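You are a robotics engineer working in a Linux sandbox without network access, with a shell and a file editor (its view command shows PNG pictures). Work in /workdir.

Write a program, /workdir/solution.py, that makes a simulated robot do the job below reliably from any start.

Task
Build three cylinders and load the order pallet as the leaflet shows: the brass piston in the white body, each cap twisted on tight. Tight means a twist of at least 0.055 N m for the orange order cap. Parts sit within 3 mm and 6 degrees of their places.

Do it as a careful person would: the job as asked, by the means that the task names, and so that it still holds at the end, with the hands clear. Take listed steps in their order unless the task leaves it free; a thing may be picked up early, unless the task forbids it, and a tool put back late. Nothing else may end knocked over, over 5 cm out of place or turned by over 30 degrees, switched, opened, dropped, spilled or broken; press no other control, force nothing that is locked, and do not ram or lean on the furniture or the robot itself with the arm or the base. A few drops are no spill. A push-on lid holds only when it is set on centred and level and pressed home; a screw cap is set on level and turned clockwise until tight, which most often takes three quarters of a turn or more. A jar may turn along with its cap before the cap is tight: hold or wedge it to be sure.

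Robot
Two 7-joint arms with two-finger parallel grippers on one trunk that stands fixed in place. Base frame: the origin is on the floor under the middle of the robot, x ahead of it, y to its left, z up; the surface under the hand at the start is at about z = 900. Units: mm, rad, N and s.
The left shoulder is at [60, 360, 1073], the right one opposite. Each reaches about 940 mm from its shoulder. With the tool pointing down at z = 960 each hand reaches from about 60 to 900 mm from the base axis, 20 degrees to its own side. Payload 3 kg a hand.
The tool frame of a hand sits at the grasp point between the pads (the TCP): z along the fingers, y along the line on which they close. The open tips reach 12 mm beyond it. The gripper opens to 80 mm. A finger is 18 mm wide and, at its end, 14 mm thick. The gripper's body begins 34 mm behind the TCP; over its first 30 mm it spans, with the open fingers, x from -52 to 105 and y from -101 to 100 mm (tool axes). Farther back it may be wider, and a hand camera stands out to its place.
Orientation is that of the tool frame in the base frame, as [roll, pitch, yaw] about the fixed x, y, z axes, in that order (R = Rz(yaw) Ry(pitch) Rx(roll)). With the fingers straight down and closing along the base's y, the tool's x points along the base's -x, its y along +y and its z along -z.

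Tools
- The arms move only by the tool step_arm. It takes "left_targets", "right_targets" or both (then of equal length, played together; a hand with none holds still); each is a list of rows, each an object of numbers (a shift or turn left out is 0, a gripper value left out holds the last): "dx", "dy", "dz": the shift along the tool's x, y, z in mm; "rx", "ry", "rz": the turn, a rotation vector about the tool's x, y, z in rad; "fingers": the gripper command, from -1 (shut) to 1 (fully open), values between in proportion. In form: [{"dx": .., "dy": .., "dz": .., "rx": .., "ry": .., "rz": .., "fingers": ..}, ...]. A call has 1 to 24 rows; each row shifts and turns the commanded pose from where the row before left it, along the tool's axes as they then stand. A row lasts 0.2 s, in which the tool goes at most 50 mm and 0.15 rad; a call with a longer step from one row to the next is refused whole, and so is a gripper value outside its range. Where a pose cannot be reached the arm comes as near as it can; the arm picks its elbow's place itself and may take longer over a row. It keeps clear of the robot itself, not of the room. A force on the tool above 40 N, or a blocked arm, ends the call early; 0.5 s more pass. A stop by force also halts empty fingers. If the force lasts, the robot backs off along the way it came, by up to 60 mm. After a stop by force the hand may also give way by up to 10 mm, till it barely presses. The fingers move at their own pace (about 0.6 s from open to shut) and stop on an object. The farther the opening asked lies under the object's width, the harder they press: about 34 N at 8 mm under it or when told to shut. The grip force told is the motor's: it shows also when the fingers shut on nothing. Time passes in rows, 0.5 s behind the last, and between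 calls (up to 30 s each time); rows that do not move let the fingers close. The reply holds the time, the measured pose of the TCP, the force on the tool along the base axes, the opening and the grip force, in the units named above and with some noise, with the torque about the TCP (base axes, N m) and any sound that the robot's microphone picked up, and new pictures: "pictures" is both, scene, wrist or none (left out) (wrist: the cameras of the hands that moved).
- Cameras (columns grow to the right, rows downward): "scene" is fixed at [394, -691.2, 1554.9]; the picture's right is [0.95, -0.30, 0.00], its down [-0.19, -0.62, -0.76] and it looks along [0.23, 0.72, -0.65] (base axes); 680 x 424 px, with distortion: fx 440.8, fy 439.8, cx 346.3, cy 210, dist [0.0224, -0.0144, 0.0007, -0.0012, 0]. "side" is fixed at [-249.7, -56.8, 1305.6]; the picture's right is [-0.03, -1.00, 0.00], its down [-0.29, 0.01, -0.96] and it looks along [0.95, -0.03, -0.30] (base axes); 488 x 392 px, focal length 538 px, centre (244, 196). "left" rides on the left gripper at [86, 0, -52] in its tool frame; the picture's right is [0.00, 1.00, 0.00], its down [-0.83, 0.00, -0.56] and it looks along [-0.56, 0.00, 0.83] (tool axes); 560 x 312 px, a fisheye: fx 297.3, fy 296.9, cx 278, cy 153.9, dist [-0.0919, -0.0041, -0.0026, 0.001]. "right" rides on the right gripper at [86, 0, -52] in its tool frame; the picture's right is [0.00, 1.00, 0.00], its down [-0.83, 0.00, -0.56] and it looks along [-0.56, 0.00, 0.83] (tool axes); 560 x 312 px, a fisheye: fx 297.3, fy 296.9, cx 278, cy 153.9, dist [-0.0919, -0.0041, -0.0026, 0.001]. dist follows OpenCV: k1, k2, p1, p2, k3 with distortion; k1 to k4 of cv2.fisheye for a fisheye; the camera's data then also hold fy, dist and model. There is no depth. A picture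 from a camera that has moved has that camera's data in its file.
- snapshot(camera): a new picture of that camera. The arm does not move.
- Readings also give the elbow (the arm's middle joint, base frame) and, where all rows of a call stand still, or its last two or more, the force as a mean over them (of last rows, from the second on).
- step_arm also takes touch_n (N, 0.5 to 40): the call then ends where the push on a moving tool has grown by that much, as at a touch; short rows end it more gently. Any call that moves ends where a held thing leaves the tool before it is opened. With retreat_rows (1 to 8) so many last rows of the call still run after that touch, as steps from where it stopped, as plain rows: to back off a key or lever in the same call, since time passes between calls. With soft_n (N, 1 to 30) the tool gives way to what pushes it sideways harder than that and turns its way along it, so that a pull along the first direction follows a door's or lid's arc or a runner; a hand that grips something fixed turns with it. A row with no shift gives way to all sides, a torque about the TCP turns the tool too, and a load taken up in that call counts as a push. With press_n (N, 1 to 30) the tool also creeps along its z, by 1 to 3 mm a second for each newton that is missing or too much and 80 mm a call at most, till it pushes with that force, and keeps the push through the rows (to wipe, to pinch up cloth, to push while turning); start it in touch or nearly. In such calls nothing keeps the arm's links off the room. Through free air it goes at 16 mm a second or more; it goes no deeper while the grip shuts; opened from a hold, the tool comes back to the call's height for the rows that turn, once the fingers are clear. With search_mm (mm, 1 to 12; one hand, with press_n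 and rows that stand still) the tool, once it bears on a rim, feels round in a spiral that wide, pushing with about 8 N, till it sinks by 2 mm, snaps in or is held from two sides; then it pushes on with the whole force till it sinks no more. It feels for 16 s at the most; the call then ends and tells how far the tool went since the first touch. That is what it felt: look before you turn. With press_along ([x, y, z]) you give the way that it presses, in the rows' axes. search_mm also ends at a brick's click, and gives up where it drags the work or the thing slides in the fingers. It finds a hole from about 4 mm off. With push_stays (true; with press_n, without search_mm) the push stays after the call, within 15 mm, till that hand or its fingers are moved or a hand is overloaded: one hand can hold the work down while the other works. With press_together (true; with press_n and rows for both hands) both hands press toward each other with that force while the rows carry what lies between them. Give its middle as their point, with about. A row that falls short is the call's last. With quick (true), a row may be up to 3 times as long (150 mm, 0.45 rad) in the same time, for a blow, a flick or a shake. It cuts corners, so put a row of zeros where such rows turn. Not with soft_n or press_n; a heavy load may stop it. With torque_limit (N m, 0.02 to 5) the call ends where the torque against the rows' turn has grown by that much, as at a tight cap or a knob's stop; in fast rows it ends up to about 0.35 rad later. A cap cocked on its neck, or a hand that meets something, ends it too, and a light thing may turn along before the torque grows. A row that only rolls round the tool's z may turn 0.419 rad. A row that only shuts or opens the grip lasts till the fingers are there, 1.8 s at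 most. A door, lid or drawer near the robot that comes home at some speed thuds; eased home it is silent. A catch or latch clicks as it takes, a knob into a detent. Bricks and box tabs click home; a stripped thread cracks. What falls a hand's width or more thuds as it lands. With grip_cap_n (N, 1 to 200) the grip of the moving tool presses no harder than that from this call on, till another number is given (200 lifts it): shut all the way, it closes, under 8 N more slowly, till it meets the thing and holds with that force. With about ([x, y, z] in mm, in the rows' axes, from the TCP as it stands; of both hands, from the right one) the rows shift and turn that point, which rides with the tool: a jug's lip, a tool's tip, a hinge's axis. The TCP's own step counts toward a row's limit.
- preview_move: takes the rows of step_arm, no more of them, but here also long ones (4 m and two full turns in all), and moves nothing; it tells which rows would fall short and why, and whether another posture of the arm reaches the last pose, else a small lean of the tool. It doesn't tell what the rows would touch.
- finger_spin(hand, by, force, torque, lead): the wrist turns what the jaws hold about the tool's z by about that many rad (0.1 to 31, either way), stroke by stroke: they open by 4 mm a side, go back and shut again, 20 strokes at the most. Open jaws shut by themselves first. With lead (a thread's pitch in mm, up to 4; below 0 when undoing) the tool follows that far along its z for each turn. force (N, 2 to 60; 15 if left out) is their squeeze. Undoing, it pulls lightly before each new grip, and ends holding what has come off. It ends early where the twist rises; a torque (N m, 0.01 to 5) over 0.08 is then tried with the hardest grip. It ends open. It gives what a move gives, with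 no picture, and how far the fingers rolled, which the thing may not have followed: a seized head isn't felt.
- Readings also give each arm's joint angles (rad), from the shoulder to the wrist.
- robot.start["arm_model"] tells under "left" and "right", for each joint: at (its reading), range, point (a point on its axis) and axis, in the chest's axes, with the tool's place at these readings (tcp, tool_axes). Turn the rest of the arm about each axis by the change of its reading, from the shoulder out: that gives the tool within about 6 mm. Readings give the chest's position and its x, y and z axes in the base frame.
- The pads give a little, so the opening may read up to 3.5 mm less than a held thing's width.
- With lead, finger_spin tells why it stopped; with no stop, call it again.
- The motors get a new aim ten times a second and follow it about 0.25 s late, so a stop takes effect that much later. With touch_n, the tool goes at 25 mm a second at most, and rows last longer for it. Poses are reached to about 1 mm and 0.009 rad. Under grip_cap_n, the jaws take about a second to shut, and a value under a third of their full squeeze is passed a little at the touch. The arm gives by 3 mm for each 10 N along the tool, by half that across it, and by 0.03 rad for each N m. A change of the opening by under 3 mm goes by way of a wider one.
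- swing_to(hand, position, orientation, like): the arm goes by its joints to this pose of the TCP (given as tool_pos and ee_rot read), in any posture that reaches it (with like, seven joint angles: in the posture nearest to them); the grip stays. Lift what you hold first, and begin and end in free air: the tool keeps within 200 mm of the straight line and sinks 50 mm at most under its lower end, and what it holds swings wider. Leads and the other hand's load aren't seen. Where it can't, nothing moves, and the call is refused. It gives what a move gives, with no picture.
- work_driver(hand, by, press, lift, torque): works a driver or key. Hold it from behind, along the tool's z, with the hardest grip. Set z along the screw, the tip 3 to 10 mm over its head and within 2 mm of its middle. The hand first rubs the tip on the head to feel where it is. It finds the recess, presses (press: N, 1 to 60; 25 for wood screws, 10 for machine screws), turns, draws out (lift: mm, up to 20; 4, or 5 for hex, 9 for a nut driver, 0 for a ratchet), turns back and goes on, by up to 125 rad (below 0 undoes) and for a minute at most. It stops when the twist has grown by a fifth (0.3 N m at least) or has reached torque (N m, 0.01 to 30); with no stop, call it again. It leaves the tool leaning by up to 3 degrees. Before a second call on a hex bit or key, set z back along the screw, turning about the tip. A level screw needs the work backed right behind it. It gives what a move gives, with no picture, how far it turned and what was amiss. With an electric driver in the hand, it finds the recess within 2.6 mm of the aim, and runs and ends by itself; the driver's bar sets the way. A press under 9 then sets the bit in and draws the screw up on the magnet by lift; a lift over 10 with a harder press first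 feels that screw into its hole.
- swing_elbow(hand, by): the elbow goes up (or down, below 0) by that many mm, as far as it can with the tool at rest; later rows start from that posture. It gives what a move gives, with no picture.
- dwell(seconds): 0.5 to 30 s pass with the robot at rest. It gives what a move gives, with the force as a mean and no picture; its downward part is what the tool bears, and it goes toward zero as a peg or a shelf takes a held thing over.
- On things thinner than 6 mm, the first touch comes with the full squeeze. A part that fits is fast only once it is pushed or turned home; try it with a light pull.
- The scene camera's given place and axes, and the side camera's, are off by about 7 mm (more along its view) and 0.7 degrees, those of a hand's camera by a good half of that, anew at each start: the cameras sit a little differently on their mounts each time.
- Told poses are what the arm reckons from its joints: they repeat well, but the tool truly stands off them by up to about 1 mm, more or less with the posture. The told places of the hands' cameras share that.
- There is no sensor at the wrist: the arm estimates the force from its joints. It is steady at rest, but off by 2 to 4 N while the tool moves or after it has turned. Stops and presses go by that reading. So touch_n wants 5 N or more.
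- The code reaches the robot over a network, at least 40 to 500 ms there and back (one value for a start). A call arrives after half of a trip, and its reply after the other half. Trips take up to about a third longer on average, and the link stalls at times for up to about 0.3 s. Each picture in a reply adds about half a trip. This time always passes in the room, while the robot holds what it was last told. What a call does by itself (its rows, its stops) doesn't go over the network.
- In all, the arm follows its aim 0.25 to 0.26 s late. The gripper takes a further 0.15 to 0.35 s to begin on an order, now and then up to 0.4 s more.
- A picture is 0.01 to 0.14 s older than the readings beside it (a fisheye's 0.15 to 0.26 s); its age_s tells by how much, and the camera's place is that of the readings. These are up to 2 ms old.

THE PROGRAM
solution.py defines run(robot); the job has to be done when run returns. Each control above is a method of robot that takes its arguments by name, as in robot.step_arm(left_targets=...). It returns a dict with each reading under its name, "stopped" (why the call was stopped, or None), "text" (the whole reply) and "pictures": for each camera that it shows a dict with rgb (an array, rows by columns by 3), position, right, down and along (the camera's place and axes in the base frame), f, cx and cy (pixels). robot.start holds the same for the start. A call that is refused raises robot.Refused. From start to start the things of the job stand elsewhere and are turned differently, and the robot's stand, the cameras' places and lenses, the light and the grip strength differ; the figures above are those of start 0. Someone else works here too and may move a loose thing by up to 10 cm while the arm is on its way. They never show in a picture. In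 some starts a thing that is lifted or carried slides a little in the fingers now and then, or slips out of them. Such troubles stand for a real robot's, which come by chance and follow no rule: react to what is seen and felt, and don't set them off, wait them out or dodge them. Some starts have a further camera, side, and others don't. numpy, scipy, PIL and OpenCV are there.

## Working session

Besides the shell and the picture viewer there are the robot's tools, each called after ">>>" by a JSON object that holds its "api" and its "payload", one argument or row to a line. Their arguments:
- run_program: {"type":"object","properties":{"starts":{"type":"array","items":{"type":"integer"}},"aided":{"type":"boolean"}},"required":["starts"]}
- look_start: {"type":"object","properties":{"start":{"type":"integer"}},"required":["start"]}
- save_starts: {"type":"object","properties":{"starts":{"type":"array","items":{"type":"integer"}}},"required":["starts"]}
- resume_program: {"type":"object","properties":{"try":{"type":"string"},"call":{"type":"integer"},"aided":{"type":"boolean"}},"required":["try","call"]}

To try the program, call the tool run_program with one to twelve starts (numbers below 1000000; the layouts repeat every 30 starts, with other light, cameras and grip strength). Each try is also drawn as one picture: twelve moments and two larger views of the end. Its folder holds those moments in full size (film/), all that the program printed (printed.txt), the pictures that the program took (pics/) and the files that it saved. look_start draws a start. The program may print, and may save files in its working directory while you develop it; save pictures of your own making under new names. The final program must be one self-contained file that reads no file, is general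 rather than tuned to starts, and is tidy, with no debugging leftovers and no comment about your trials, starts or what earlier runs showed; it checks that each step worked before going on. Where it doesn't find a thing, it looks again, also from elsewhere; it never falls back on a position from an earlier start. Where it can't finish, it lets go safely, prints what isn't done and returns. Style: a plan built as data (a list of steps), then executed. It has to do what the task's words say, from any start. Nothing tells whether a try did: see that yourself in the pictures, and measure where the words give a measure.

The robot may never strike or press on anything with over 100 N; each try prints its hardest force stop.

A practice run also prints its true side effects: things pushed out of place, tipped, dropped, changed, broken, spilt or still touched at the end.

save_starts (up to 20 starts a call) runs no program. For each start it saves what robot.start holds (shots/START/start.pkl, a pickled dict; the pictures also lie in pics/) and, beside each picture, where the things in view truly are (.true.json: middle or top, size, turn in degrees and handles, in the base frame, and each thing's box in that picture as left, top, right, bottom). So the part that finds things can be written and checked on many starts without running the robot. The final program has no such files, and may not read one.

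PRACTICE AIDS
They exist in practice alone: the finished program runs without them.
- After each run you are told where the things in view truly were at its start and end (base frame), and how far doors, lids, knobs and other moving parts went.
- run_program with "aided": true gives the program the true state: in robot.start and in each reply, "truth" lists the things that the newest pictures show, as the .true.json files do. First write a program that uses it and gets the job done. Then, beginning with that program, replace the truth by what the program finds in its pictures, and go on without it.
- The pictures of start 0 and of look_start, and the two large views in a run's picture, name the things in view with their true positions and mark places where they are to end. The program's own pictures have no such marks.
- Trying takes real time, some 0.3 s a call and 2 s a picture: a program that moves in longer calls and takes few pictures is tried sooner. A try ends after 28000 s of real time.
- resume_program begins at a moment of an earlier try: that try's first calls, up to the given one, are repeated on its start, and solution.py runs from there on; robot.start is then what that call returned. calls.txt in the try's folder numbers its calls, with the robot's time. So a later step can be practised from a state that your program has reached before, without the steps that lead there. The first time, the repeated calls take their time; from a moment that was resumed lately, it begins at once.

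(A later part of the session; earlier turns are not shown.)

```bash
cd /workdir; wc -l src/*.py; cat src/h_job.py
```

```text
   151 src/a_base.py
   334 src/b1_vision.py
   101 src/b2_things.py
   101 src/c_reach.py
    97 src/d_find.py
   154 src/e_arm.py
   267 src/f1_cell.py
   213 src/f2_scout.py
   257 src/g1_plan.py
   284 src/g2_hands.py
   173 src/h_job.py
    33 src/z_dev.py
  2165 total


# ---------------------------------------------------------------- the job

@dataclass(frozen=True)
class Step:
    action: str
    part: str
    pocket: str = ''
    optional: bool = False

    def __str__(self):
        return f'{self.action} the {self.part}' + (f' ({self.pocket} pocket)' if self.pocket else '')


PLAN = [
    Step('find', 'pallet'),
    Step('calibrate', 'cameras'),
    Step('survey', 'table'),
    Step('clear', 'room beside the pallet', optional=True),
    *(Step('load', f'{colour} body', colour) for colour in CYLINDERS),
    *(Step('load', piston, colour) for colour, piston in CYLINDERS.items()),
    *(Step('load', 'spring', colour) for colour in CYLINDERS),
    *(Step(action, 'cap', colour) for colour in CYLINDERS for action in ('load', 'tighten')),
    Step('load', 'data carrier', 'carrier'),
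    *(Step('inspect', 'cap', colour) for colour in CYLINDERS),
]
NEEDED = Counter(step.part for step in PLAN if step.action == 'load')
ATTEMPTS, SEARCHES = 16, 3


class Job:
    """Carries out the plan.  Each action tells whether its step is done yet, or raises a Setback."""

    def __init__(self, robot):
        self.cell = Hands(robot)
        self.setback = None  # one that has not been recovered from yet
        self.trouble_spot = None  # where the hand was at the last setback
        self.assumed = set()  # parts taken to be in their pockets on faint evidence; that is done only once

    def find(self, step):
        self.cell.find_pallet()
        return True

    def calibrate(self, step):
        self.cell.set_up()
        return True

    def survey(self, step):
        self.cell.survey(NEEDED)
        return True

    def clear(self, step):
        grasp = self.cell.rescue_grasp()
        if grasp is not None and self.cell.pick(grasp):
            self.cell.put_down('white')
        return grasp is None

    def retrace(self, step):
        """Looks for a lost part; tells whether it turns out to be in its place already."""
        cell = self.cell
        if cell.confirm(step.part, step.pocket, least=SURE):
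            return True
        cell.seek(NEEDED, step.part, cell.pallet.pose.p if self.trouble_spot is None else self.trouble_spot)
        if cell.missing(NEEDED)[step.part]:
            place = step.part, step.pocket
            if place not in self.assumed and cell.confirm(*place, least=FAINT):
                self.assumed.add(place)
                return True
            cell.trust(step.part)
        return False

    def load(self, step):
        cell = self.cell
        if cell.missing(NEEDED)[step.part] and self.retrace(step):
            return True
        parts = [part for part in cell.loose if part.name == step.part]
        parts = [part for part in parts if part.middle[2] > cell.table + 30] or parts  # clear the pallet first
        direct = cheapest([NO_GRASP, *(cell.direct_grasp(part, step.pocket) for part in parts)])
        relay = cheapest([NO_GRASP, *(cell.relay_grasp(part) for part in parts if direct.cost > AWKWARD)])
        if relay.cost + RELAY_COST < direct.cost:
            if cell.pick(relay):
                if relay.part.inverted:
                    cell.hand_over()
                cell.put_down(step.pocket)
            return False
        if direct is NO_GRASP:
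            cell.survey(NEEDED)
            raise Lost(f'no {step.part} is in sight and in reach')
        if not cell.pick(direct):
            return False
        if not cell.confirm(step.part, step.pocket, cell.place(step.pocket)):
            raise Setback(f'the {step.part} is not in its place')
        return True

    def tighten(self, step):
        cell = self.cell
        if cell.stacks[step.pocket][-1].name == step.part or self.load(step):
            cell.tighten(step.pocket)
        return cell.is_tight(step.pocket)

    def inspect(self, step):
        stack = self.cell.stacks[step.pocket]
        if stack[-1].name == step.part:
            stack.pop()
        return self.cell.confirm(step.part, step.pocket)

    def free_hand(self):
        """Sets down what the hand holds, or else just opens it, and lifts it clear."""
        cell, arm = self.cell, self.cell.active
        if cell.holds():
            cell.put_down()
        elif arm is not None:
            cell.held = None
            arm.grip(arm.opening + 10)
            arm.go(arm.tool.at_height(max(arm.tool.p[2], cell.table + CARRY_HEIGHT)))

    def recover(self):
        """Gets the hand empty and clear, and finds again what has been moved."""
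        cell, setback = self.cell, self.setback
        if isinstance(setback, Gone):
            cell.loose.remove(setback.part)
        self.setback = None
        self.free_hand()
        if cell.workers:
            cell.recheck_pallet()
        elif cell.pallet is not None:
            cell.find_pallet()
        if isinstance(setback, Gone):
            cell.seek(NEEDED, setback.part.name, setback.part.pose.p)

    def persist(self, step):
        """Tries a step until it has worked; tells whether it did."""
        searches = 0
        for _ in range(ATTEMPTS):
            try:
                if self.setback is not None:
                    self.recover()
                if getattr(self, step.action)(step):
                    return True
            except Exception as setback:
                print(f'setback, {step}: {setback}')
                self.setback, self.trouble_spot = setback, self.cell.active and self.cell.active.tool.p
                searches += isinstance(setback, Lost)
                if searches == SEARCHES:
                    break
        return False

    def withdraw(self):
        """Lets go of what is still held, as low as the hand gets, and takes both hands away."""
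        cell = self.cell
        with suppress(Setback):
            self.free_hand()
        if cell.holds():
            arm = cell.active
            arm.feel_down(arm.tool.at_height(cell.table + FINGER_TIP))
            arm.grip(arm.opening + 10)
        for arm in cell.arms:
            cell.park(arm)

    def carry_out(self):
        """Goes through the plan; a step is left out if one that it builds on has failed."""
        undone = []
        for step in PLAN:
            blocked = any(other.pocket in ('', step.pocket) for other in undone)
            if (blocked or not self.persist(step)) and not step.optional:
                undone.append(step)
        print('not done: ' + '; '.join(map(str, undone)) if undone else 'done')
        self.withdraw()


def run(robot):
    Job(robot).carry_out()
```

```bash
cd /workdir; cat src/f2_scout.py
```

```text
# ---------------------------------------------------------------- looking for the parts

SURE, LIKELY, FAINT, GLIMPSE = 0.6, 0.45, 0.3, 0.15  # degrees of fit
CAP_LEAN = 0.15  # of a cap that rests on a tray's rim
SIDES = (0.0, 0.9, -0.9)  # headings to look from, in the pallet's frame
# the places to look at from each of these sides
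SURVEYS = [
    [(0, 260), (130, 260), (100, 20), (-30, 20), (-10, -210), (160, -230)],
    [(200, -240), (60, -300), (-60, -150), (90, -40), (-60, 120), (60, 200), (100, 350)],
    [(200, 320), (0, 350), (80, 120), (-70, 20), (90, -40), (20, -180), (100, -330)],
]


class Scout(Cell):
    """Finds and measures the things round the pallet."""

    def scan(self, places, side):
        views = [self.look_at(self.site([x, y, 0]), 290, self.site.heading + side) for x, y in places]
        return [view for view in views if view is not None]

    def find_fixtures(self, views):
        """Finds the leaflet, the trays and the key set, which the hand has to keep clear of."""
        def near(shape, x, y):
            return locate(shape, self.site @ flat(x, y, 0), views, [self.pallet])

        self.easel = near(EASEL, 142, 35) or self.easel
        self.trays = [tray for tray in (near(PARTS_TRAY, 10, -206), near(BODY_TRAY, 10, 168)) if tray]
        self.fixtures = [thing for thing in (*self.trays, near(KEY_SET, 117, 54)) if thing]

    def floor(self, points):
        """The height of what lies under these points: table, tray, pallet or its load."""
        z = np.full(np.shape(points)[:-1], self.table)
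        for tray in self.trays:
            z = np.where((np.abs(tray.pose.local(points)[..., :2]) < tray.shape.half).all(-1), z + TRAY_FLOOR, z)
        local = self.pallet.pose.local(points)[..., :2]
        z = np.where((np.abs(local) < [55, 83]).all(-1), self.pallet.pose.p[2], z)
        z = z - POCKET_DEPTH * (np.linalg.norm(np.abs(local) - POCKETS['green'], axis=-1) < POCKET_RADIUS - 6)
        for part in self.loaded:
            over = np.linalg.norm(part.pose.local(points)[..., :2], axis=-1) < part.shape.radius
            z = np.maximum(z, over * (part.shape.radius > 15) * (part.pose.p[2] + part.shape.height))
        return z

    def grounded(self, point):
        return np.array([*point[:2], float(self.floor(point))])

    def rests(self, part, point):
        """The poses in which a part may rest at point: as it was seen, and a cap also leaning on a tray's rim."""
        if part.propped:
            return [part.pose.moved((point - part.middle) * [1, 1, 0])]
        if part.name != 'cap' or part.fallen:
            return [resting(part.shape, self.grounded(point), part.pose.axis)]
        poses = [resting(part.shape, self.grounded(point), UP)]
        for tray in self.trays:
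            local = tray.pose.local(point)
            beyond = np.abs(local[:2]) - tray.shape.half
            k = beyond.argmax()
            if -24 < beyond[k] < 22:
                away = tray.pose.R[:, k] * np.sign(local[k] * beyond[k])
                poses.append(resting(part.shape, self.grounded(point), unit(UP + CAP_LEAN * away)))
        return poses

    def match(self, name, point, views, radius=8):
        """The part of this kind that best explains the views near point: upright if it can be, else fallen."""
        shape, ground = KINDS[name].shape, self.grounded(point)
        blockers, middle = self.things(*self.loose), UP * shape.height / 2
        views = sorted((view for view in views if view.sees(ground[None] + middle, blockers)[0]),
                       key=lambda view: np.linalg.norm(view.camera.p - ground))[:3]
        score, pose = search(shape, [resting(shape, ground, UP)], radius, 1.6, views, blockers)
        if score > 0.12 and other_way_up(Thing(shape, pose, name), views):
            score, pose = search(shape, [resting(shape, ground, -UP)], radius, 1.6, views, blockers)
        if 0.12 < score < 0.9:
            poses = [resting(shape, ground, axis) for axis in fallen_axes(shape)]
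            _, fallen = search(shape, poses, 6, 2, views, blockers)
            poses = [fallen.turned(angle, fallen(middle)) for angle in (-0.17, 0, 0.17)]
            other, fallen = search(shape, poses, 1, 1, views, blockers)
            if other > score + 0.08:
                score, pose = other, fallen
        score, pose = search(shape, [pose], 1, 0.5, views, blockers)
        return Thing(shape, pose, name, score)

    def match_propped(self, part, views, axes):
        """The pose near part that best explains the views, if it leans on something, about along one of these axes."""
        shape, blockers, fits = part.shape, self.things(*self.loose), [(0, part)]
        floors = np.unique(self.floor(part.middle + shape.radius * spokes(6)))
        poses = [resting(shape, np.array([*part.middle[:2], z]), axis) for z in floors for axis in axes]
        guesses = sorted((search(shape, [pose], 12, 3, views, blockers, 3) for pose in poses), key=lambda fit: -fit[0])
        guesses = [Thing(shape, pose, part.name, propped=True) for _, pose in guesses]
        for guess in [guess for guess in guesses if self.has_room(guess)][:6]:
            guess.pose, share = refine(shape, guess.pose, [3, 3, 3, 0.2, 0.2, 0], views, blockers, (6, 4, 2),
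                                       Pose(guess.middle, guess.pose.R))
            fits.append((share, guess))
        return max(fits, key=lambda fit: fit[0])[1]

    def measure(self, part, views, radius):
        """Corrects a loose part's pose from close views, and its score; tells whether they show it at all."""
        shape, blockers, middle = part.shape, self.things(part), UP * part.shape.height / 2
        score, pose = search(shape, [part.pose], radius, 1, views, blockers, 2.5)
        fits, spread = [], [3, 3, 1, 0, 0, 0.2 * part.fallen]
        for rest in self.rests(part, pose(middle)):
            pose, share = refine(shape, rest, spread, views, blockers, (5, 3, 2), Pose(rest(middle)))
            fits.append((share, views[-1].level(pose, middle, rest(middle)[2])))
        share, pose = max(fits, key=lambda fit: fit[0])
        found, part.score = min(score, share) > FAINT, (score + share) / 2
        if found:
            part.pose = pose
        return found

    def spots(self, names, views):
        """For each kind of part, the places where the views show something of its tone and size."""
        points = plane(self.site, np.arange(-150, 330, 2), np.arange(-420, 460, 2))
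        points[..., 2] = self.floor(points) + 9
        vacant = np.ones(points.shape[:2], bool)
        for part in self.loose:
            vacant &= np.linalg.norm((points - part.middle)[..., :2], axis=2) > part.shape.radius
        spots = {name: [] for name in names}
        for view in views:
            pixels, way = view.project(points), points - view.camera.p
            clear = vacant & view.shows(pixels) & (np.linalg.norm(way, axis=2) < np.minimum(-1.9 * way[..., 2], 430))
            clear[clear] = view.sees(points[clear], self.things(*self.loose))
            for name in names:
                shape = KINDS[name].shape
                image = sample(salience(view, shape.tone), pixels) * clear
                for spot in peaks(image, shape.radius / 3, int(shape.radius) | 1, 0.1, 24):
                    if all(gap(points[spot], other) > 5 for other in spots[name]):
                        spots[name].append(points[spot])
        return spots

    def has_room(self, part):
        """Whether a part can be there at all.  On a body only its own cap is sought: a bore looks like a spring."""
        for stack in filter(None, self.stacks.values()):
            own = part.name == 'cap' and not part.fallen and stack[-1].name != 'cap'
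            if gap(part.middle, stack[0].middle) < stack[0].shape.radius and not own:
                return False
        boxes = [box_distance(thing.pose.local(part.middle), *box)
                 for thing in (self.easel, *self.fixtures) for box in thing.shape.boxes]
        radius = part.shape.radius
        apart = [math.dist(part.middle, other.middle) / (radius + other.shape.radius) for other in self.loose]
        return min(boxes) > 3 and min(apart, default=1) > 0.6

    def witnesses(self, part, views):
        """How many of the views show a part clearly."""
        blockers = self.things(part)
        return sum(contrast(part.shape, part.pose, grid([-1, 0, 1], [-1, 0, 1], [0]), [view], blockers).max() > SURE
                   for view in views)

    def verify(self, part):
        """Fits a supposed part to close views from several sides; tells whether it is real."""
        views, glimpsed = [], False
        for heading in self.site.heading + np.array(SIDES):
            view = self.look_at(part.middle, 190, heading) or self.look_at(part.middle, 300, heading)
            views += [view] if view else []
            seen = self.match(part.name, part.middle, views, 5 + part.shape.radius)
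            part.score, glimpsed = 0, glimpsed or seen.score > GLIMPSE
            if seen.score > GLIMPSE and self.has_room(seen):
                self.measure(seen, views, 2)
                part.score, part.pose = seen.score, seen.pose
            if len(views) > 1 and (part.score > 0.85 or not glimpsed):
                return part.score > SURE
        if views and part.shape.tone in COLOURS:
            seen = self.match_propped(part, views, all_axes())
            if other_way_up(seen, views):
                seen = self.match_propped(seen, views, [-seen.pose.axis])
            if seen.propped and self.measure(seen, views, 2) and seen.score > part.score + 0.1:
                part.score, part.pose, part.propped = seen.score, seen.pose, True
        return part.score > SURE

    def missing(self, needed):
        return needed - Counter(part.name for part in (*self.loose, *self.loaded))

    def add_parts(self, views, needed, least=LIKELY):
        """Notes the missing parts that the views show; what only one view shows is looked at closely first."""
        spots = self.spots(self.missing(needed), views)
        found = [self.match(name, spot, views) for name in spots for spot in spots[name]]
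        looks = 0
        for part in sorted(found, key=lambda part: -part.score):
            refuted = any(other.name == part.name and gap(other.middle, part.middle) < 10 for other in self.doubtful)
            if part.score < least or refuted or not self.missing(needed)[part.name] or not self.has_room(part):
                continue
            if part.score > 0.75 and self.witnesses(part, views) > 1:
                self.loose.append(part)
            elif looks < 4:
                looks += 1
                (self.loose if self.verify(part) else self.doubtful).append(part)

    def survey(self, needed):
        """Finds the loose parts anew, from more and more sides as long as one is missing."""
        self.loose, self.doubtful, views = [], [], []
        for side, places in zip(SIDES, SURVEYS):
            views += self.scan(places, side)
            if len(self.fixtures) < 3:
                self.find_fixtures(views)
            self.add_parts(views, needed)
            if not self.missing(needed):
                return
        self.add_parts(views, needed, GLIMPSE)

    def seek(self, needed, name, near):
        """Looks for a missing part round a point, and then everywhere."""
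        self.doubtful, views = [], []
        for side in SIDES:
            views += self.scan([self.site.local(near)[:2]], side)
            self.add_parts(views, Counter({name: needed[name]}))
            if not self.missing(needed)[name]:
                return
        self.survey(needed)

    def trust(self, name):
        """For want of a better one, takes the likeliest of the doubtful parts of this kind for real."""
        parts = [part for part in self.doubtful if part.name == name and part.score > FAINT and self.has_room(part)]
        if parts:
            self.loose.append(max(parts, key=lambda part: part.score))
```

```bash
cd /workdir; cat src/g1_plan.py src/g2_hands.py
```

```text
# ---------------------------------------------------------------- choosing grasps

FINE_HEADINGS = np.radians(np.arange(0, 360, 10))
PITCHES = (0, 0.1, -0.1, 0.2, -0.2, 0.3, -0.3, 0.4, -0.4)
STEEP_PITCHES = (0.5, -0.5, -0.6, -0.7, -0.85)
RIGHTING_LEAN, LYING_COST = 0.62, 12
AWKWARD, RELAY_COST = 7, 3  # a part whose grasp costs more than the first may go by way of a tray, for the second
CAP_WIDTH, TWIST_HOLD = KINDS['cap'].width, 5.3
MEETING_HEIGHT, MEETING_ROOM = 200.0, 60.0  # where the hands meet, and how far each goes straight to get there
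PULL = 0.3  # a cap is turned in pulls of this angle


@dataclass
class Grasp:
    cost: float
    arm: Arm = None
    part: Thing = None
    grip: Pose = None  # the tool in the part's frame
    opening: float = 0.0


NO_GRASP = Grasp(math.inf)


def cheapest(grasps):
    return min(grasps, key=lambda grasp: grasp.cost)


def finger_drop(R):
    """How far the lowest corner of the finger tips lies under the TCP."""
    return -FINGER_TIP * R[2, 2] + FINGER_HALF * abs(R[2, 0])


def standing_grip(hold, heading, pitch):
    R = fingers_down(heading, pitch)
    return Pose(UP * max(hold, FINGER_HALF * abs(R[2, 0]) + 1) - FINGER_TIP * R[:, 2], R)


def styles(name, pitches):
    """The ways to grip a standing part, as cost, height of the finger tips and pitch, the best first.

    Fingers that are swung forward bring the camera down, where it measures worse.
    """
    return sorted((5.5 * abs(pitch) + pitch + 1.2 * rank, hold, pitch)
                  for rank, hold in enumerate(KINDS[name].holds) for pitch in pitches)


def lying_grip(part, point, angle, pitch, depth):
    """A grip on a lying part, with the camera at this angle to its axis and the tips up to depth beyond point."""
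    floor, axis = part.cloud[:, 2].min(), part.pose.axis
    R = fingers_down(math.atan2(axis[1], axis[0]) + angle, pitch)
    beyond = np.clip((point[2] - floor - 0.8 - FINGER_HALF * abs(R[2, 0])) / -R[2, 2], 0, depth)
    return part.pose.inverse() @ Pose(point - (FINGER_TIP - beyond) * R[:, 2], R)


def grip_families(part, hold, pitch):
    """Lists of grips on a part, each with its cost; within a list the part sits in the hand in the same way."""
    if part.fallen and not part.inverted:
        point, aside = part.pose(UP * KINDS[part.name].lying_hold), 4 * unit(np.cross(UP, part.pose.axis))
        ways = [(5 - depth, point, angle, depth) for depth in (5, 2) for angle in (0, math.pi)]
        if abs(part.pose.axis[2]) < 0.35:  # by its ends, for want of room at its sides
            ways += [(2, part.middle + k * aside, angle, 8) for k in (-1, 0, 1) for angle in (1.571, -1.571)]
        return [(cost, [lying_grip(part, point, angle, pitch, depth)]) for cost, point, angle, depth in ways]
    foot = Pose(np.zeros(3)).nudged([0, 0, part.shape.height, math.pi, 0, 0] if part.inverted else np.zeros(6))
    lower = max(part.shape.stack)[1] * part.inverted  # a cap's flange lies on the floor then
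    if FINGER_HALF * abs(math.sin(pitch)) > KINDS[part.name].holds[0] - lower:
        return []
    return [(0, [foot @ standing_grip(hold - lower, heading, pitch) for heading in FINE_HEADINGS])]


def in_hand(part, grip):
    """The part with its pose in the tool frame."""
    return Thing(part.shape, grip.inverse(), part.name)


def resting_tools(held, spot, pitch):
    """Tool poses of this pitch at which a held part just touches down at spot."""
    tools = []
    for heading in HEADINGS:
        tool = Pose(np.zeros(3), fingers_down(heading, pitch))
        part = Thing(held.shape, tool @ held.pose)
        lift = max(-part.cloud[:, 2].min(), finger_drop(tool.R) + 0.8)
        tools.append(tool.moved(spot - part.middle * [1, 1, 0] + UP * lift))
    return tools


class Planner(Scout):
    """Chooses how to take parts and where to turn the hand."""

    def rate(self, arm, tool, width, opening, cloud, limit=math.inf):
        """How awkward a pose for gripping or letting go is: 0 if easy, inf if impossible or worse than limit."""
        cost = arm.reach.strain(tool)
        if cost < limit:
            cost = max(cost, arm.reach.strain(tool.at_height(self.table + CARRY_HEIGHT)))
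        if cost >= limit:
            return math.inf
        room = arm.reach.clearance(tool, opening, cloud, self.table, (opening - width) / 2)
        return cost + 0.4 * max(0, 8 - room) + 6 * max(0, 1.5 - room) if room > -1 else math.inf

    def turning(self, tool):
        return 0.05 * abs(wrap(tool.heading - self.site.heading))

    def best_grasp(self, arm, part, grips):
        best, cloud, width = NO_GRASP, self.cloud(part), width_of(in_hand(part, grips[0]))
        openings = ((width + 14, 0), (width + 6, 0.8)) if arm in self.workers else ((width + 20, 3),)
        for grip in grips:
            tool = part.pose @ grip
            for opening, cost in openings:
                cost += self.turning(tool)
                cost += self.rate(arm, tool, width, opening, cloud, best.cost - cost)
                if cost < best.cost:
                    cost += sum(1.5 * self.hidden(part.middle, tool.raised(height), part) for height in (30, 75))
                if cost < best.cost:
                    best = Grasp(cost, arm, part, grip, opening)
        return best

    def best_setting(self, arm, held, tools, cloud, liking=None):
        """The cost of the easiest of these poses for letting a held part go, and that pose."""
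        best, width = (math.inf, None), width_of(held)
        for tool in tools:
            cost = (liking or self.turning)(tool)
            cost += self.rate(arm, tool, width, width + 9, cloud, best[0] - cost)
            if cost < best[0]:
                best = cost, tool
        return best

    def mouth(self, pocket):
        """The middle of the opening that the next part goes into."""
        stack = self.stacks[pocket]
        return stack[0].pose(UP * stack[0].shape.height) if stack else self.pallet.pose([*POCKETS[pocket], 0])

    def seated(self, name, pocket):
        return Thing(KINDS[name].shape, Pose(self.mouth(pocket) - UP * KINDS[name].sink), name)

    def pocket_setting(self, arm, held, pocket):
        goal = self.mouth(pocket) - UP * KINDS[held.name].entered
        tools = [flat(*goal, heading) @ held.pose.inverse() for heading in HEADINGS]
        return self.best_setting(arm, held, tools, self.cloud(*self.stacks[pocket]))

    def direct_grasp(self, part, pocket):
        """The grasp with which one arm can best take a part straight to its place."""
        best = NO_GRASP
        for cost, hold, pitch in () if part.fallen else styles(part.name, PITCHES):
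            for arm in self.workers:
                extra = cost + 0.3 * (arm is not self.active)
                if extra < best.cost:
                    extra += self.pocket_setting(arm, in_hand(part, standing_grip(hold, 0, pitch)), pocket)[0]
                if extra < best.cost:
                    grasp = self.best_grasp(arm, part, [standing_grip(hold, h, pitch) for h in FINE_HEADINGS])
                    best = cheapest([best, replace(grasp, cost=grasp.cost + extra)])
        return best

    def free_spots(self, *without):
        """Places on the trays' floors, the roomiest first."""
        cloud = self.cloud(*without)
        cloud = cloud[cloud[:, 2] < self.table + 60]
        spots = [spot for tray in self.trays for spot in
                 tray.pose(grid(*(span(32 - half, half - 32, 22) for half in tray.shape.half), [TRAY_FLOOR]))]
        rooms = [np.linalg.norm(cloud[:, :2] - spot[:2], axis=1).min() for spot in spots]
        return [spots[i] for i in np.argsort(rooms)[::-1] if rooms[i] > 26]

    def righting_cost(self, part, cloud):
        """How awkward it is to grip a lying part so that it can be stood up."""
        kind = KINDS[part.name]
        tool = part.pose @ lying_grip(part, part.pose(UP * kind.lying_hold), math.pi, max(STEEP_PITCHES), 5)
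        return min(LYING_COST, *(self.rate(arm, tool, kind.width, kind.width + 14, cloud) for arm in self.arms))

    def tray_setting(self, arm, held, spot, cloud, foresight=False):
        """How best to let a held part go at spot.

        That is so nearly upright that it comes to stand; failing that, lying, and with foresight so that it
        can be stood up from there.
        """
        low, high, axis = min(STEEP_PITCHES), max(STEEP_PITCHES), held.pose.axis
        axis = -axis if axis[2] > (0 if held.name == 'spring' else 0.9) else axis
        upright, lying = math.atan2(-axis[0], -axis[2]), 0
        if not by_its_ends(held):
            lying = upright - math.copysign(math.pi / 2 + droop(held.shape), upright)
            for pitch in dict.fromkeys(float(np.clip(upright, low + k, high - k)) for k in (0, 0.1, 0.2)):
                if abs(pitch - upright) < RIGHTING_LEAN:
                    cost, tool = self.best_setting(arm, held, resting_tools(held, spot, pitch), cloud)
                    if tool is not None:
                        return cost + 5 * abs(pitch - upright), tool
        if not low - 0.3 < lying < high + 0.3:
            return math.inf, None

        def liking(tool):
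            return LYING_COST + (foresight and self.righting_cost(replace(held, pose=tool @ held.pose), cloud))

        return self.best_setting(arm, held, resting_tools(held, spot, np.clip(lying, low, high)), cloud, liking)

    def relay_grasp(self, part):
        """The grasp with which a part can best be taken to a tray, and stood up there if it has fallen."""
        best, spots, cloud = NO_GRASP, self.free_spots(part)[:8], self.cloud(part)
        for _, hold, pitch in styles(part.name, PITCHES + STEEP_PITCHES):
            for arm, (cost, grips) in product(self.arms, grip_families(part, hold, pitch)):
                cost += abs(pitch)
                grasp = self.best_grasp(arm, part, grips) if cost < best.cost else NO_GRASP
                if grasp.cost + cost < best.cost:
                    settings = [self.tray_setting(arm, in_hand(part, grasp.grip), spot, cloud)[0] for spot in spots]
                    grasp.cost += cost + min(settings, default=math.inf)
                    best = cheapest([best, grasp])
        return best

    def meeting(self, giver, taker, distance):
        """Level tool poses for two arms that face each other, this far apart, with their fingers crosswise."""
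        def cost(arm, tool, limit):
            strain = max(arm.reach.strain(pose) for pose in (tool, tool.backed(MEETING_ROOM)))
            strain += 0.3 * abs(arm.reach.posture(tool)[3] - 1.3)
            if strain >= limit:
                return math.inf
            return strain + 0.2 * (40 - arm.reach.clearance(tool.backed(MEETING_ROOM / 2), 60, cloud, self.table))

        cloud, best = self.cloud(), (math.inf,)
        opposites = [Pose(UP * distance, fingers_down(heading)) for heading in (math.pi / 2, -math.pi / 2)]
        points = self.site(grid([-40, 20], span(-280, 120, 50), [MEETING_HEIGHT]))
        for point, slant, roll in product(points, span(-0.9, 0.9, 0.3), np.radians([45, 135, 225, 315])):
            offer = Pose(point, fingers_down(slant - giver.reach.side * math.pi / 2, math.pi / 2) @ turn(UP * roll))
            first = cost(giver, offer, best[0])
            for take in [offer @ opposite for opposite in opposites if first < best[0]]:
                best = min(best, (first + cost(taker, take, best[0] - first), offer, take), key=lambda way: way[0])
        if best[0] == math.inf:
            raise Setback('the hands cannot meet')
        return best[1:]

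    def rescue_grasp(self):
        """The grasp on a part beside the pallet that could hardly be gripped once the bodies are loaded, or None."""
        later = copy(self)
        later.stacks = {pocket: [self.seated(f'{pocket} body', pocket)] for pocket in CYLINDERS}
        for part in self.loose:
            if 'body' not in part.name and gap(part.middle, self.pallet.pose.p) < 170:
                cost = later.direct_grasp(part, 'white').cost
                if cost > AWKWARD and (grasp := self.relay_grasp(part)).cost + RELAY_COST < cost:
                    return grasp
        return None

    def best_stroke(self, pocket):
        """The arm, the first tool pose and the number of pulls for the best clockwise turn of a cap."""
        cloud, seat = self.cloud(*self.stacks[pocket]), Pose(self.stacks[pocket][-1].pose.p)
        best, step = (math.inf,), FINE_HEADINGS[1]
        for pitch in PITCHES[:5]:
            for arm in self.workers:
                extra = 8 * abs(pitch) + 0.3 * (arm is not self.active)
                if extra >= best[0]:
                    continue
                tools = [seat @ standing_grip(TWIST_HOLD, -heading, pitch) for heading in FINE_HEADINGS]
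                costs = 2 * [self.rate(arm, tool, CAP_WIDTH, 52, cloud) for tool in tools]
                for first, tool in enumerate(tools):
                    for count in (8, 11, 14):
                        cost = extra + max(costs[first:first + count + 1]) + (14 - count) / 6 + self.turning(tool)
                        if cost < best[0]:
                            best = cost, arm, tool, int(count * step / PULL)
        if best[0] == math.inf:
            raise Setback('the cap is out of reach')
        return best[1:]


# ---------------------------------------------------------------- handling the parts

HIGH_LOOK = 75.0
CAP_FLANGE = 4.3
HANDOVER_DEPTH = 7.5
GAUGE_SPOTS = [(0, 0), (0, 12), (0, -12), (14, 0), (-14, 0)]  # on the pallet's plate
PECKS = [(0, 0), (0, 0), (0.9, 0), (-0.9, 0)]  # where to try a hole, in the tool's axes
# Pressed down, a body is wedged in its pocket and turns along only under about twice the 0.055 N m of a
# tight cap.  The twist asked for lies above that figure by as much as its reading is unsteady.
WEDGING_PRESS, LEAST_PULLS, TIGHT_TWIST = 28, 6, 0.07


class Hands(Planner):
    """Picks parts up, sets them down and twists the caps."""

    def check(self, part, arm, views, radius):
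        """Makes sure that a part is still where it was seen.  Only a calibrated camera may correct its pose."""
        view, blockers, exact = views[-1], self.things(part), arm in self.workers
        for tray in self.trays if exact and len(views) == 1 else ():
            pose, share = refine(tray.shape, tray.pose, [1, 1, 0, 0, 0, 0.005], views, self.things(tray))
            tray.pose = pose if share > SURE else tray.pose
        if exact and (not self.measure(part, views, radius) or other_way_up(part, views)):
            raise Gone(part)
        if visible_edges(part.shape, part.pose, view, blockers)[1] > 0.4:
            if search(part.shape, [part.pose], 1 if exact else 12, 1, [view], blockers, 2.5)[0] < FAINT:
                raise Gone(part)

    def approach(self, grasp):
        """Looks at the part twice on the way down, and ends with the open fingers round it."""
        arm, part = grasp.arm, grasp.part
        self.travel(arm, (part.pose @ grasp.grip).raised(HIGH_LOOK), opening=grasp.opening + 20, look=True)
        views = [arm.look()]
        self.check(part, arm, views, 7)
        tool, width = part.pose @ grasp.grip, width_of(in_hand(part, grasp.grip))
        if self.rate(arm, tool, width, grasp.opening, self.cloud(part)) > grasp.cost + 4:
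            return False
        over = part.cloud[:, 2].max() + finger_drop(tool.R) - tool.p[2] + 8
        arm.move(tool.raised(over + 8), opening=grasp.opening, look=True)
        views.append(arm.look())
        self.check(part, arm, views, 2)
        tool = part.pose @ grasp.grip
        arm.move(tool.raised(over))
        if arm.feel_down(tool) > 2.5:
            raise Gone(part)
        if part.name == 'cap' and part.inverted:  # its flange is thin, and lies right on the floor
            arm.feel_down(tool.raised(-4), 1)
        return True

    def pick(self, grasp):
        """Grips a part and checks its width.  Gives up if a close look shows that this grasp does not suit."""
        arm, part = grasp.arm, grasp.part
        try:
            if not self.approach(grasp):
                return False
            held = in_hand(part, part.pose.inverse() @ arm.tool)
            if not fits(width_of(held), arm.grip(0)):
                arm.grip(grasp.opening)
                raise Gone(part)
        except Setback:
            arm.reach.snags.append(part.pose @ grasp.grip)
            raise
        self.loose.remove(part)
        self.held = replace(held, pose=held.pose.moved([0, -held.middle[1], 0]))  # the fingers have centred it
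        return True

    def holds(self):
        return self.held is not None and self.active.opening > width_of(self.held) - 4

    def expect_held(self):
        if not self.holds():
            raise Setback(f'the {self.held.name} has slipped out')

    def hand_over(self):
        """Passes the held part to the other hand, which takes it by its far end and so turns it over."""
        giver, held, kind = self.active, self.held, KINDS[self.held.name]
        taker = next(arm for arm in self.arms if arm is not giver)
        offer, take = self.meeting(giver, taker, held.cloud[:, 2].max() - HANDOVER_DEPTH + FINGER_TIP)
        self.travel(giver, offer.backed(MEETING_ROOM))
        self.bring(taker, take.backed(MEETING_ROOM), opening=kind.width + 22)
        giver.move(offer)
        self.expect_held()
        taker.move(take.backed(22))
        taker.go(take, step=4, touch_n=6)
        taken = math.dist(taker.tool.p, take.p) < 3 and fits(kind.width, taker.grip(0))
        if taken:
            self.active, self.held = taker, replace(held, pose=taker.tool.inverse() @ giver.tool @ held.pose)
        empty = giver if taken else taker
        empty.grip(kind.width + 22)
        empty.move(empty.tool.backed(MEETING_ROOM))
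        self.active.move(self.active.tool.backed(MEETING_ROOM))
        if not taken:
            raise Setback(f'the other hand did not get hold of the {held.name}')

    def gauge(self, R):
        """Corrects the held part's pose in the hand, with the tool's axes at R; returns how far aside it was.

        One picture tells a direction well and a distance badly.  So the part is touched down on the pallet's
        plate first, which tells how far it hangs out of the fingers.
        """
        arm, held, plate = self.active, self.held, self.pallet.pose
        tools = [Pose(plate([x, y, 0]) - R @ held.pose.p, R) for x, y in GAUGE_SPOTS]
        _, tool = self.best_setting(arm, held, tools, self.cloud(self.pallet))
        if tool is None:
            return 0
        self.travel(arm, tool.raised(32))
        self.expect_held()
        arm.feel_down(tool.raised(5))
        if abs(arm.touch(tool, 6)) > 5:
            raise Setback(f'the {held.name} has slid in the fingers')
        view = arm.look()
        known = (view.tool @ held.pose).at_height(plate.p[2])
        solid = held.name != 'spring'  # a coil's outline is vague, and one turn of it looks like the next
        _, pose = search(held.shape, [known], 5 * solid, 1, [view], self.loaded, 2.5)
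        pose, share = refine(held.shape, pose, [2, 2 * solid, 0, 0, 0, 0], [view], self.loaded,
                             frame=flat(*pose.p, view.tool.heading))
        if solid and share <= FAINT:
            raise Setback(f'the {held.name} sits badly in the fingers')
        held.pose = view.tool.inverse() @ (pose if share > FAINT else known)
        if solid and share > 0.75:  # the part is truly midway between the fingers: the camera sits aside
            aside = 0.25 * held.pose.p[1]
            arm.mount[0] -= aside
            held.pose = held.pose.moved([0, -aside, 0])
        return gap(view.tool(held.pose.p), known.p)

    def measure_mouth(self, pocket, view, *blockers):
        """Corrects the poses of the pallet and of the body in this pocket from a close view."""
        known, place = self.pallet.pose, np.array([*POCKETS[pocket], 0])
        others = [known.turned(angle, known(place)) for angle in span(-0.08, 0.08, 0.02)]
        pose, share = track(PALLET, known, [2, 2, 2, 0, 0, 0.02], others, 7, view, [*self.loaded, *blockers])
        if share < LIKELY:
            raise Setback('the pallet is not where it was')
        self.set_pallet(view.level(pose, place, known.p[2]))
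        if self.stacks[pocket]:
            body, *inside = self.stacks[pocket]
            others = [part for part in self.loaded if part is not body and (part not in inside or part.name == 'cap')]
            seat = self.pallet.pose @ flat(*POCKETS[pocket], -POCKET_DEPTH)
            pose, share = refine(body.shape, seat, [1, 1, 1, 0, 0, 0], [view], [self.pallet, *others, *blockers])
            pose = view.level(pose, UP * body.shape.height, seat.p[2] + body.shape.height)
            body.pose = pose if share > FAINT else seat

    def place(self, pocket):
        """Lowers the held part into the pocket, or into the body that stands there, and lets go."""
        arm, held, kind = self.active, self.held, KINDS[self.held.name]
        _, tool = self.pocket_setting(arm, held, pocket)
        if tool is None:
            raise Setback('its place cannot be reached')

        def over(height):
            return Pose(self.mouth(pocket) + UP * height - tool.R @ held.pose.p, tool.R)

        def depth():
            self.expect_held()
            return over(0).p[2] - arm.tool.p[2]

        for tried, (x, y) in enumerate(PECKS):
            if self.gauge(tool.R) > 2 and tried:
                raise Setback(f'the {held.name} has turned in the fingers')
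            self.travel(arm, over(11), look=True)
            self.expect_held()
            self.measure_mouth(pocket, arm.look(), Thing(held.shape, arm.tool @ held.pose))
            tips = (tool.R @ ([0, 0, FINGER_TIP] - held.pose.p))[2]
            aside, deepest = tool.R @ [x, y, 0] * [1, 1, 0], min(kind.sink + 1.5, tips - 0.7)
            arm.feel_down(over(2).moved(aside), 2.5)
            arm.feel_down(over(-deepest).moved(aside), 1)
            if 1 < depth() < min(kind.sink, deepest) - 1.2:  # past the rim, but held up
                arm.feel_down(over(-deepest).moved(aside), 1)
            if depth() > kind.entered:
                return self.let_go()
        arm.press(8, [], search_mm=3)
        if depth() < kind.entered:
            raise Setback(f'the {held.name} does not go in')
        arm.press(1)
        return self.let_go()

    def let_go(self):
        """Opens the hand, lifts it and looks at what it left."""
        arm, self.held = self.active, None
        arm.grip(arm.opening + 10)
        arm.move(arm.tool.raised(50), look=True)
        return arm.look()

    def put_down(self, pocket=None):
        """Stands the held part on a tray, where it can best be taken on to pocket."""
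        arm, held, cloud, options = self.active, self.held, self.cloud(), []
        for spot in self.free_spots():
            cost, tool = self.tray_setting(arm, held, spot, cloud, foresight=True)
            if tool is not None:
                part = Thing(held.shape, Pose(spot), held.name)
                options.append((cost + (min(self.direct_grasp(part, pocket).cost, 20) if pocket else 0), tool, part))
            if options and options[-1][0] < 1.5 or len(options) > 8 and min(o[0] for o in options) < 15:
                break
        if not options:
            raise Setback('there is no room on the trays')
        _, tool, part = min(options, key=lambda option: option[0])
        self.travel(arm, tool.raised(22))
        arm.feel_down(tool.raised(-0.3), 2)
        self.let_go()
        if not self.verify(part) and part.score < LIKELY:
            raise Setback(f'the {part.name} is not where it was put down')
        self.loose.append(part)

    def evidence(self, part, pocket, view):
        """How surely a view shows this part in its place, from 0 to 1."""
        if part.name == 'spring':
            return coil_evidence(self.stacks[pocket][0], view)
        if 'piston' in part.name:
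            return view.at(view.layer(part.shape.tone), part.pose(spokes(8) * 2 + UP * part.shape.height)).mean()
        if part.name == 'cap':  # whether it is seated is felt later
            return search(part.shape, [part.pose, part.pose.raised(CAP_FLANGE)], 6, 1, [view], self.loaded)[0]
        return search(part.shape, [part.pose], 2, 0.5, [view], [self.pallet, *self.loaded])[0]

    def confirm(self, name, pocket, view=None, least=LIKELY):
        """Looks, from other sides too if need be, whether the part is in its place, and notes it there if so."""
        for side in (None, *SIDES):
            if side is not None:
                view = self.look_at(self.mouth(pocket) + 12 * UP, 160, self.pallet.pose.heading + side)
            if view is not None:
                self.measure_mouth(pocket, view, self.seated(name, pocket))
                part = self.seated(name, pocket)
                evidence = self.evidence(part, pocket, view)
                if evidence > least:
                    self.stacks[pocket].append(part)
                    return True
        return False

    def grip_cap(self, pocket):
        """Feels whether a cap is seated in its body, and grips its rim; returns the arm and how often it can pull."""
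        body, cap = self.stacks[pocket][0], self.stacks[pocket][-1]
        arm, tool, pulls = self.best_stroke(pocket)
        grip = Pose(cap.pose.p).inverse() @ tool
        self.travel(arm, tool.raised(40), opening=60, look=True)
        self.measure_mouth(pocket, arm.look())
        cap.pose = self.seated('cap', pocket).pose
        tool = (cap.pose @ grip).at_height(cap.pose.p[2] + cap.shape.height + finger_drop(tool.R))
        arm.move(tool.raised(14), opening=0)
        raised = arm.touch(tool, 5)
        if raised > 1.2:
            arm.press(20)
            arm.press(1)
            raised = arm.touch(tool, 5)
        if raised < -2.2:
            self.uncap(pocket)
            raise Setback('there is no cap on the body')
        arm.move(tool.raised(raised + 8), opening=54, look=True)
        view, felt = arm.look(), cap.pose.raised(raised)
        _, pose = search(cap.shape, [felt], 6 if raised > 2.2 else 1, 1, [view], [body], 2.5)
        pose, _ = refine(cap.shape, pose, [1, 1, 0, 0, 0, 0], [view], [body])
        tool = (pose @ grip).at_height(self.mouth(pocket)[2] + min(raised, 1) + 1.1 - FINGER_TIP * tool.R[2, 2])
        if arm.feel_down(tool, 3) > 1.2 or not fits(CAP_WIDTH, arm.grip(0)):
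            raise Setback('the cap could not be gripped')
        if raised > 2.2:
            self.held = replace(self.uncap(pocket), pose=arm.tool.inverse() @ pose)
            raise Setback('the cap is not seated in its body')
        return arm, pulls

    def uncap(self, pocket):
        """Strikes a cap off the record of a body."""
        self.twists[pocket].clear()
        return self.stacks[pocket].pop()

    def is_tight(self, pocket):
        """Whether a cap has been turned well past the end of its thread, with enough twist at the last."""
        twists = self.twists[pocket]
        return len(twists) >= LEAST_PULLS and np.mean(twists[-4:]) > TIGHT_TWIST

    def tighten(self, pocket):
        """One clockwise stroke on a cap, which ends once the cap is tight."""
        arm, pulls = self.grip_cap(pocket)
        height = arm.tool.p[2]
        force = min(WEDGING_PRESS, 0.95 * float(arm.read('grip_force')))  # weak fingers would slide down the rim
        try:
            arm.press(0.7 * force)
            for _ in range(pulls):
                twist = arm.twist(PULL, force)
                if abs(arm.tool.p[2] - height) > 5 or not fits(CAP_WIDTH, arm.opening):
                    raise Setback('the fingers have slipped on the cap')
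                self.twists[pocket].append(twist)
                if self.is_tight(pocket):
                    break
        finally:
            arm.press(1)
        self.let_go()
```

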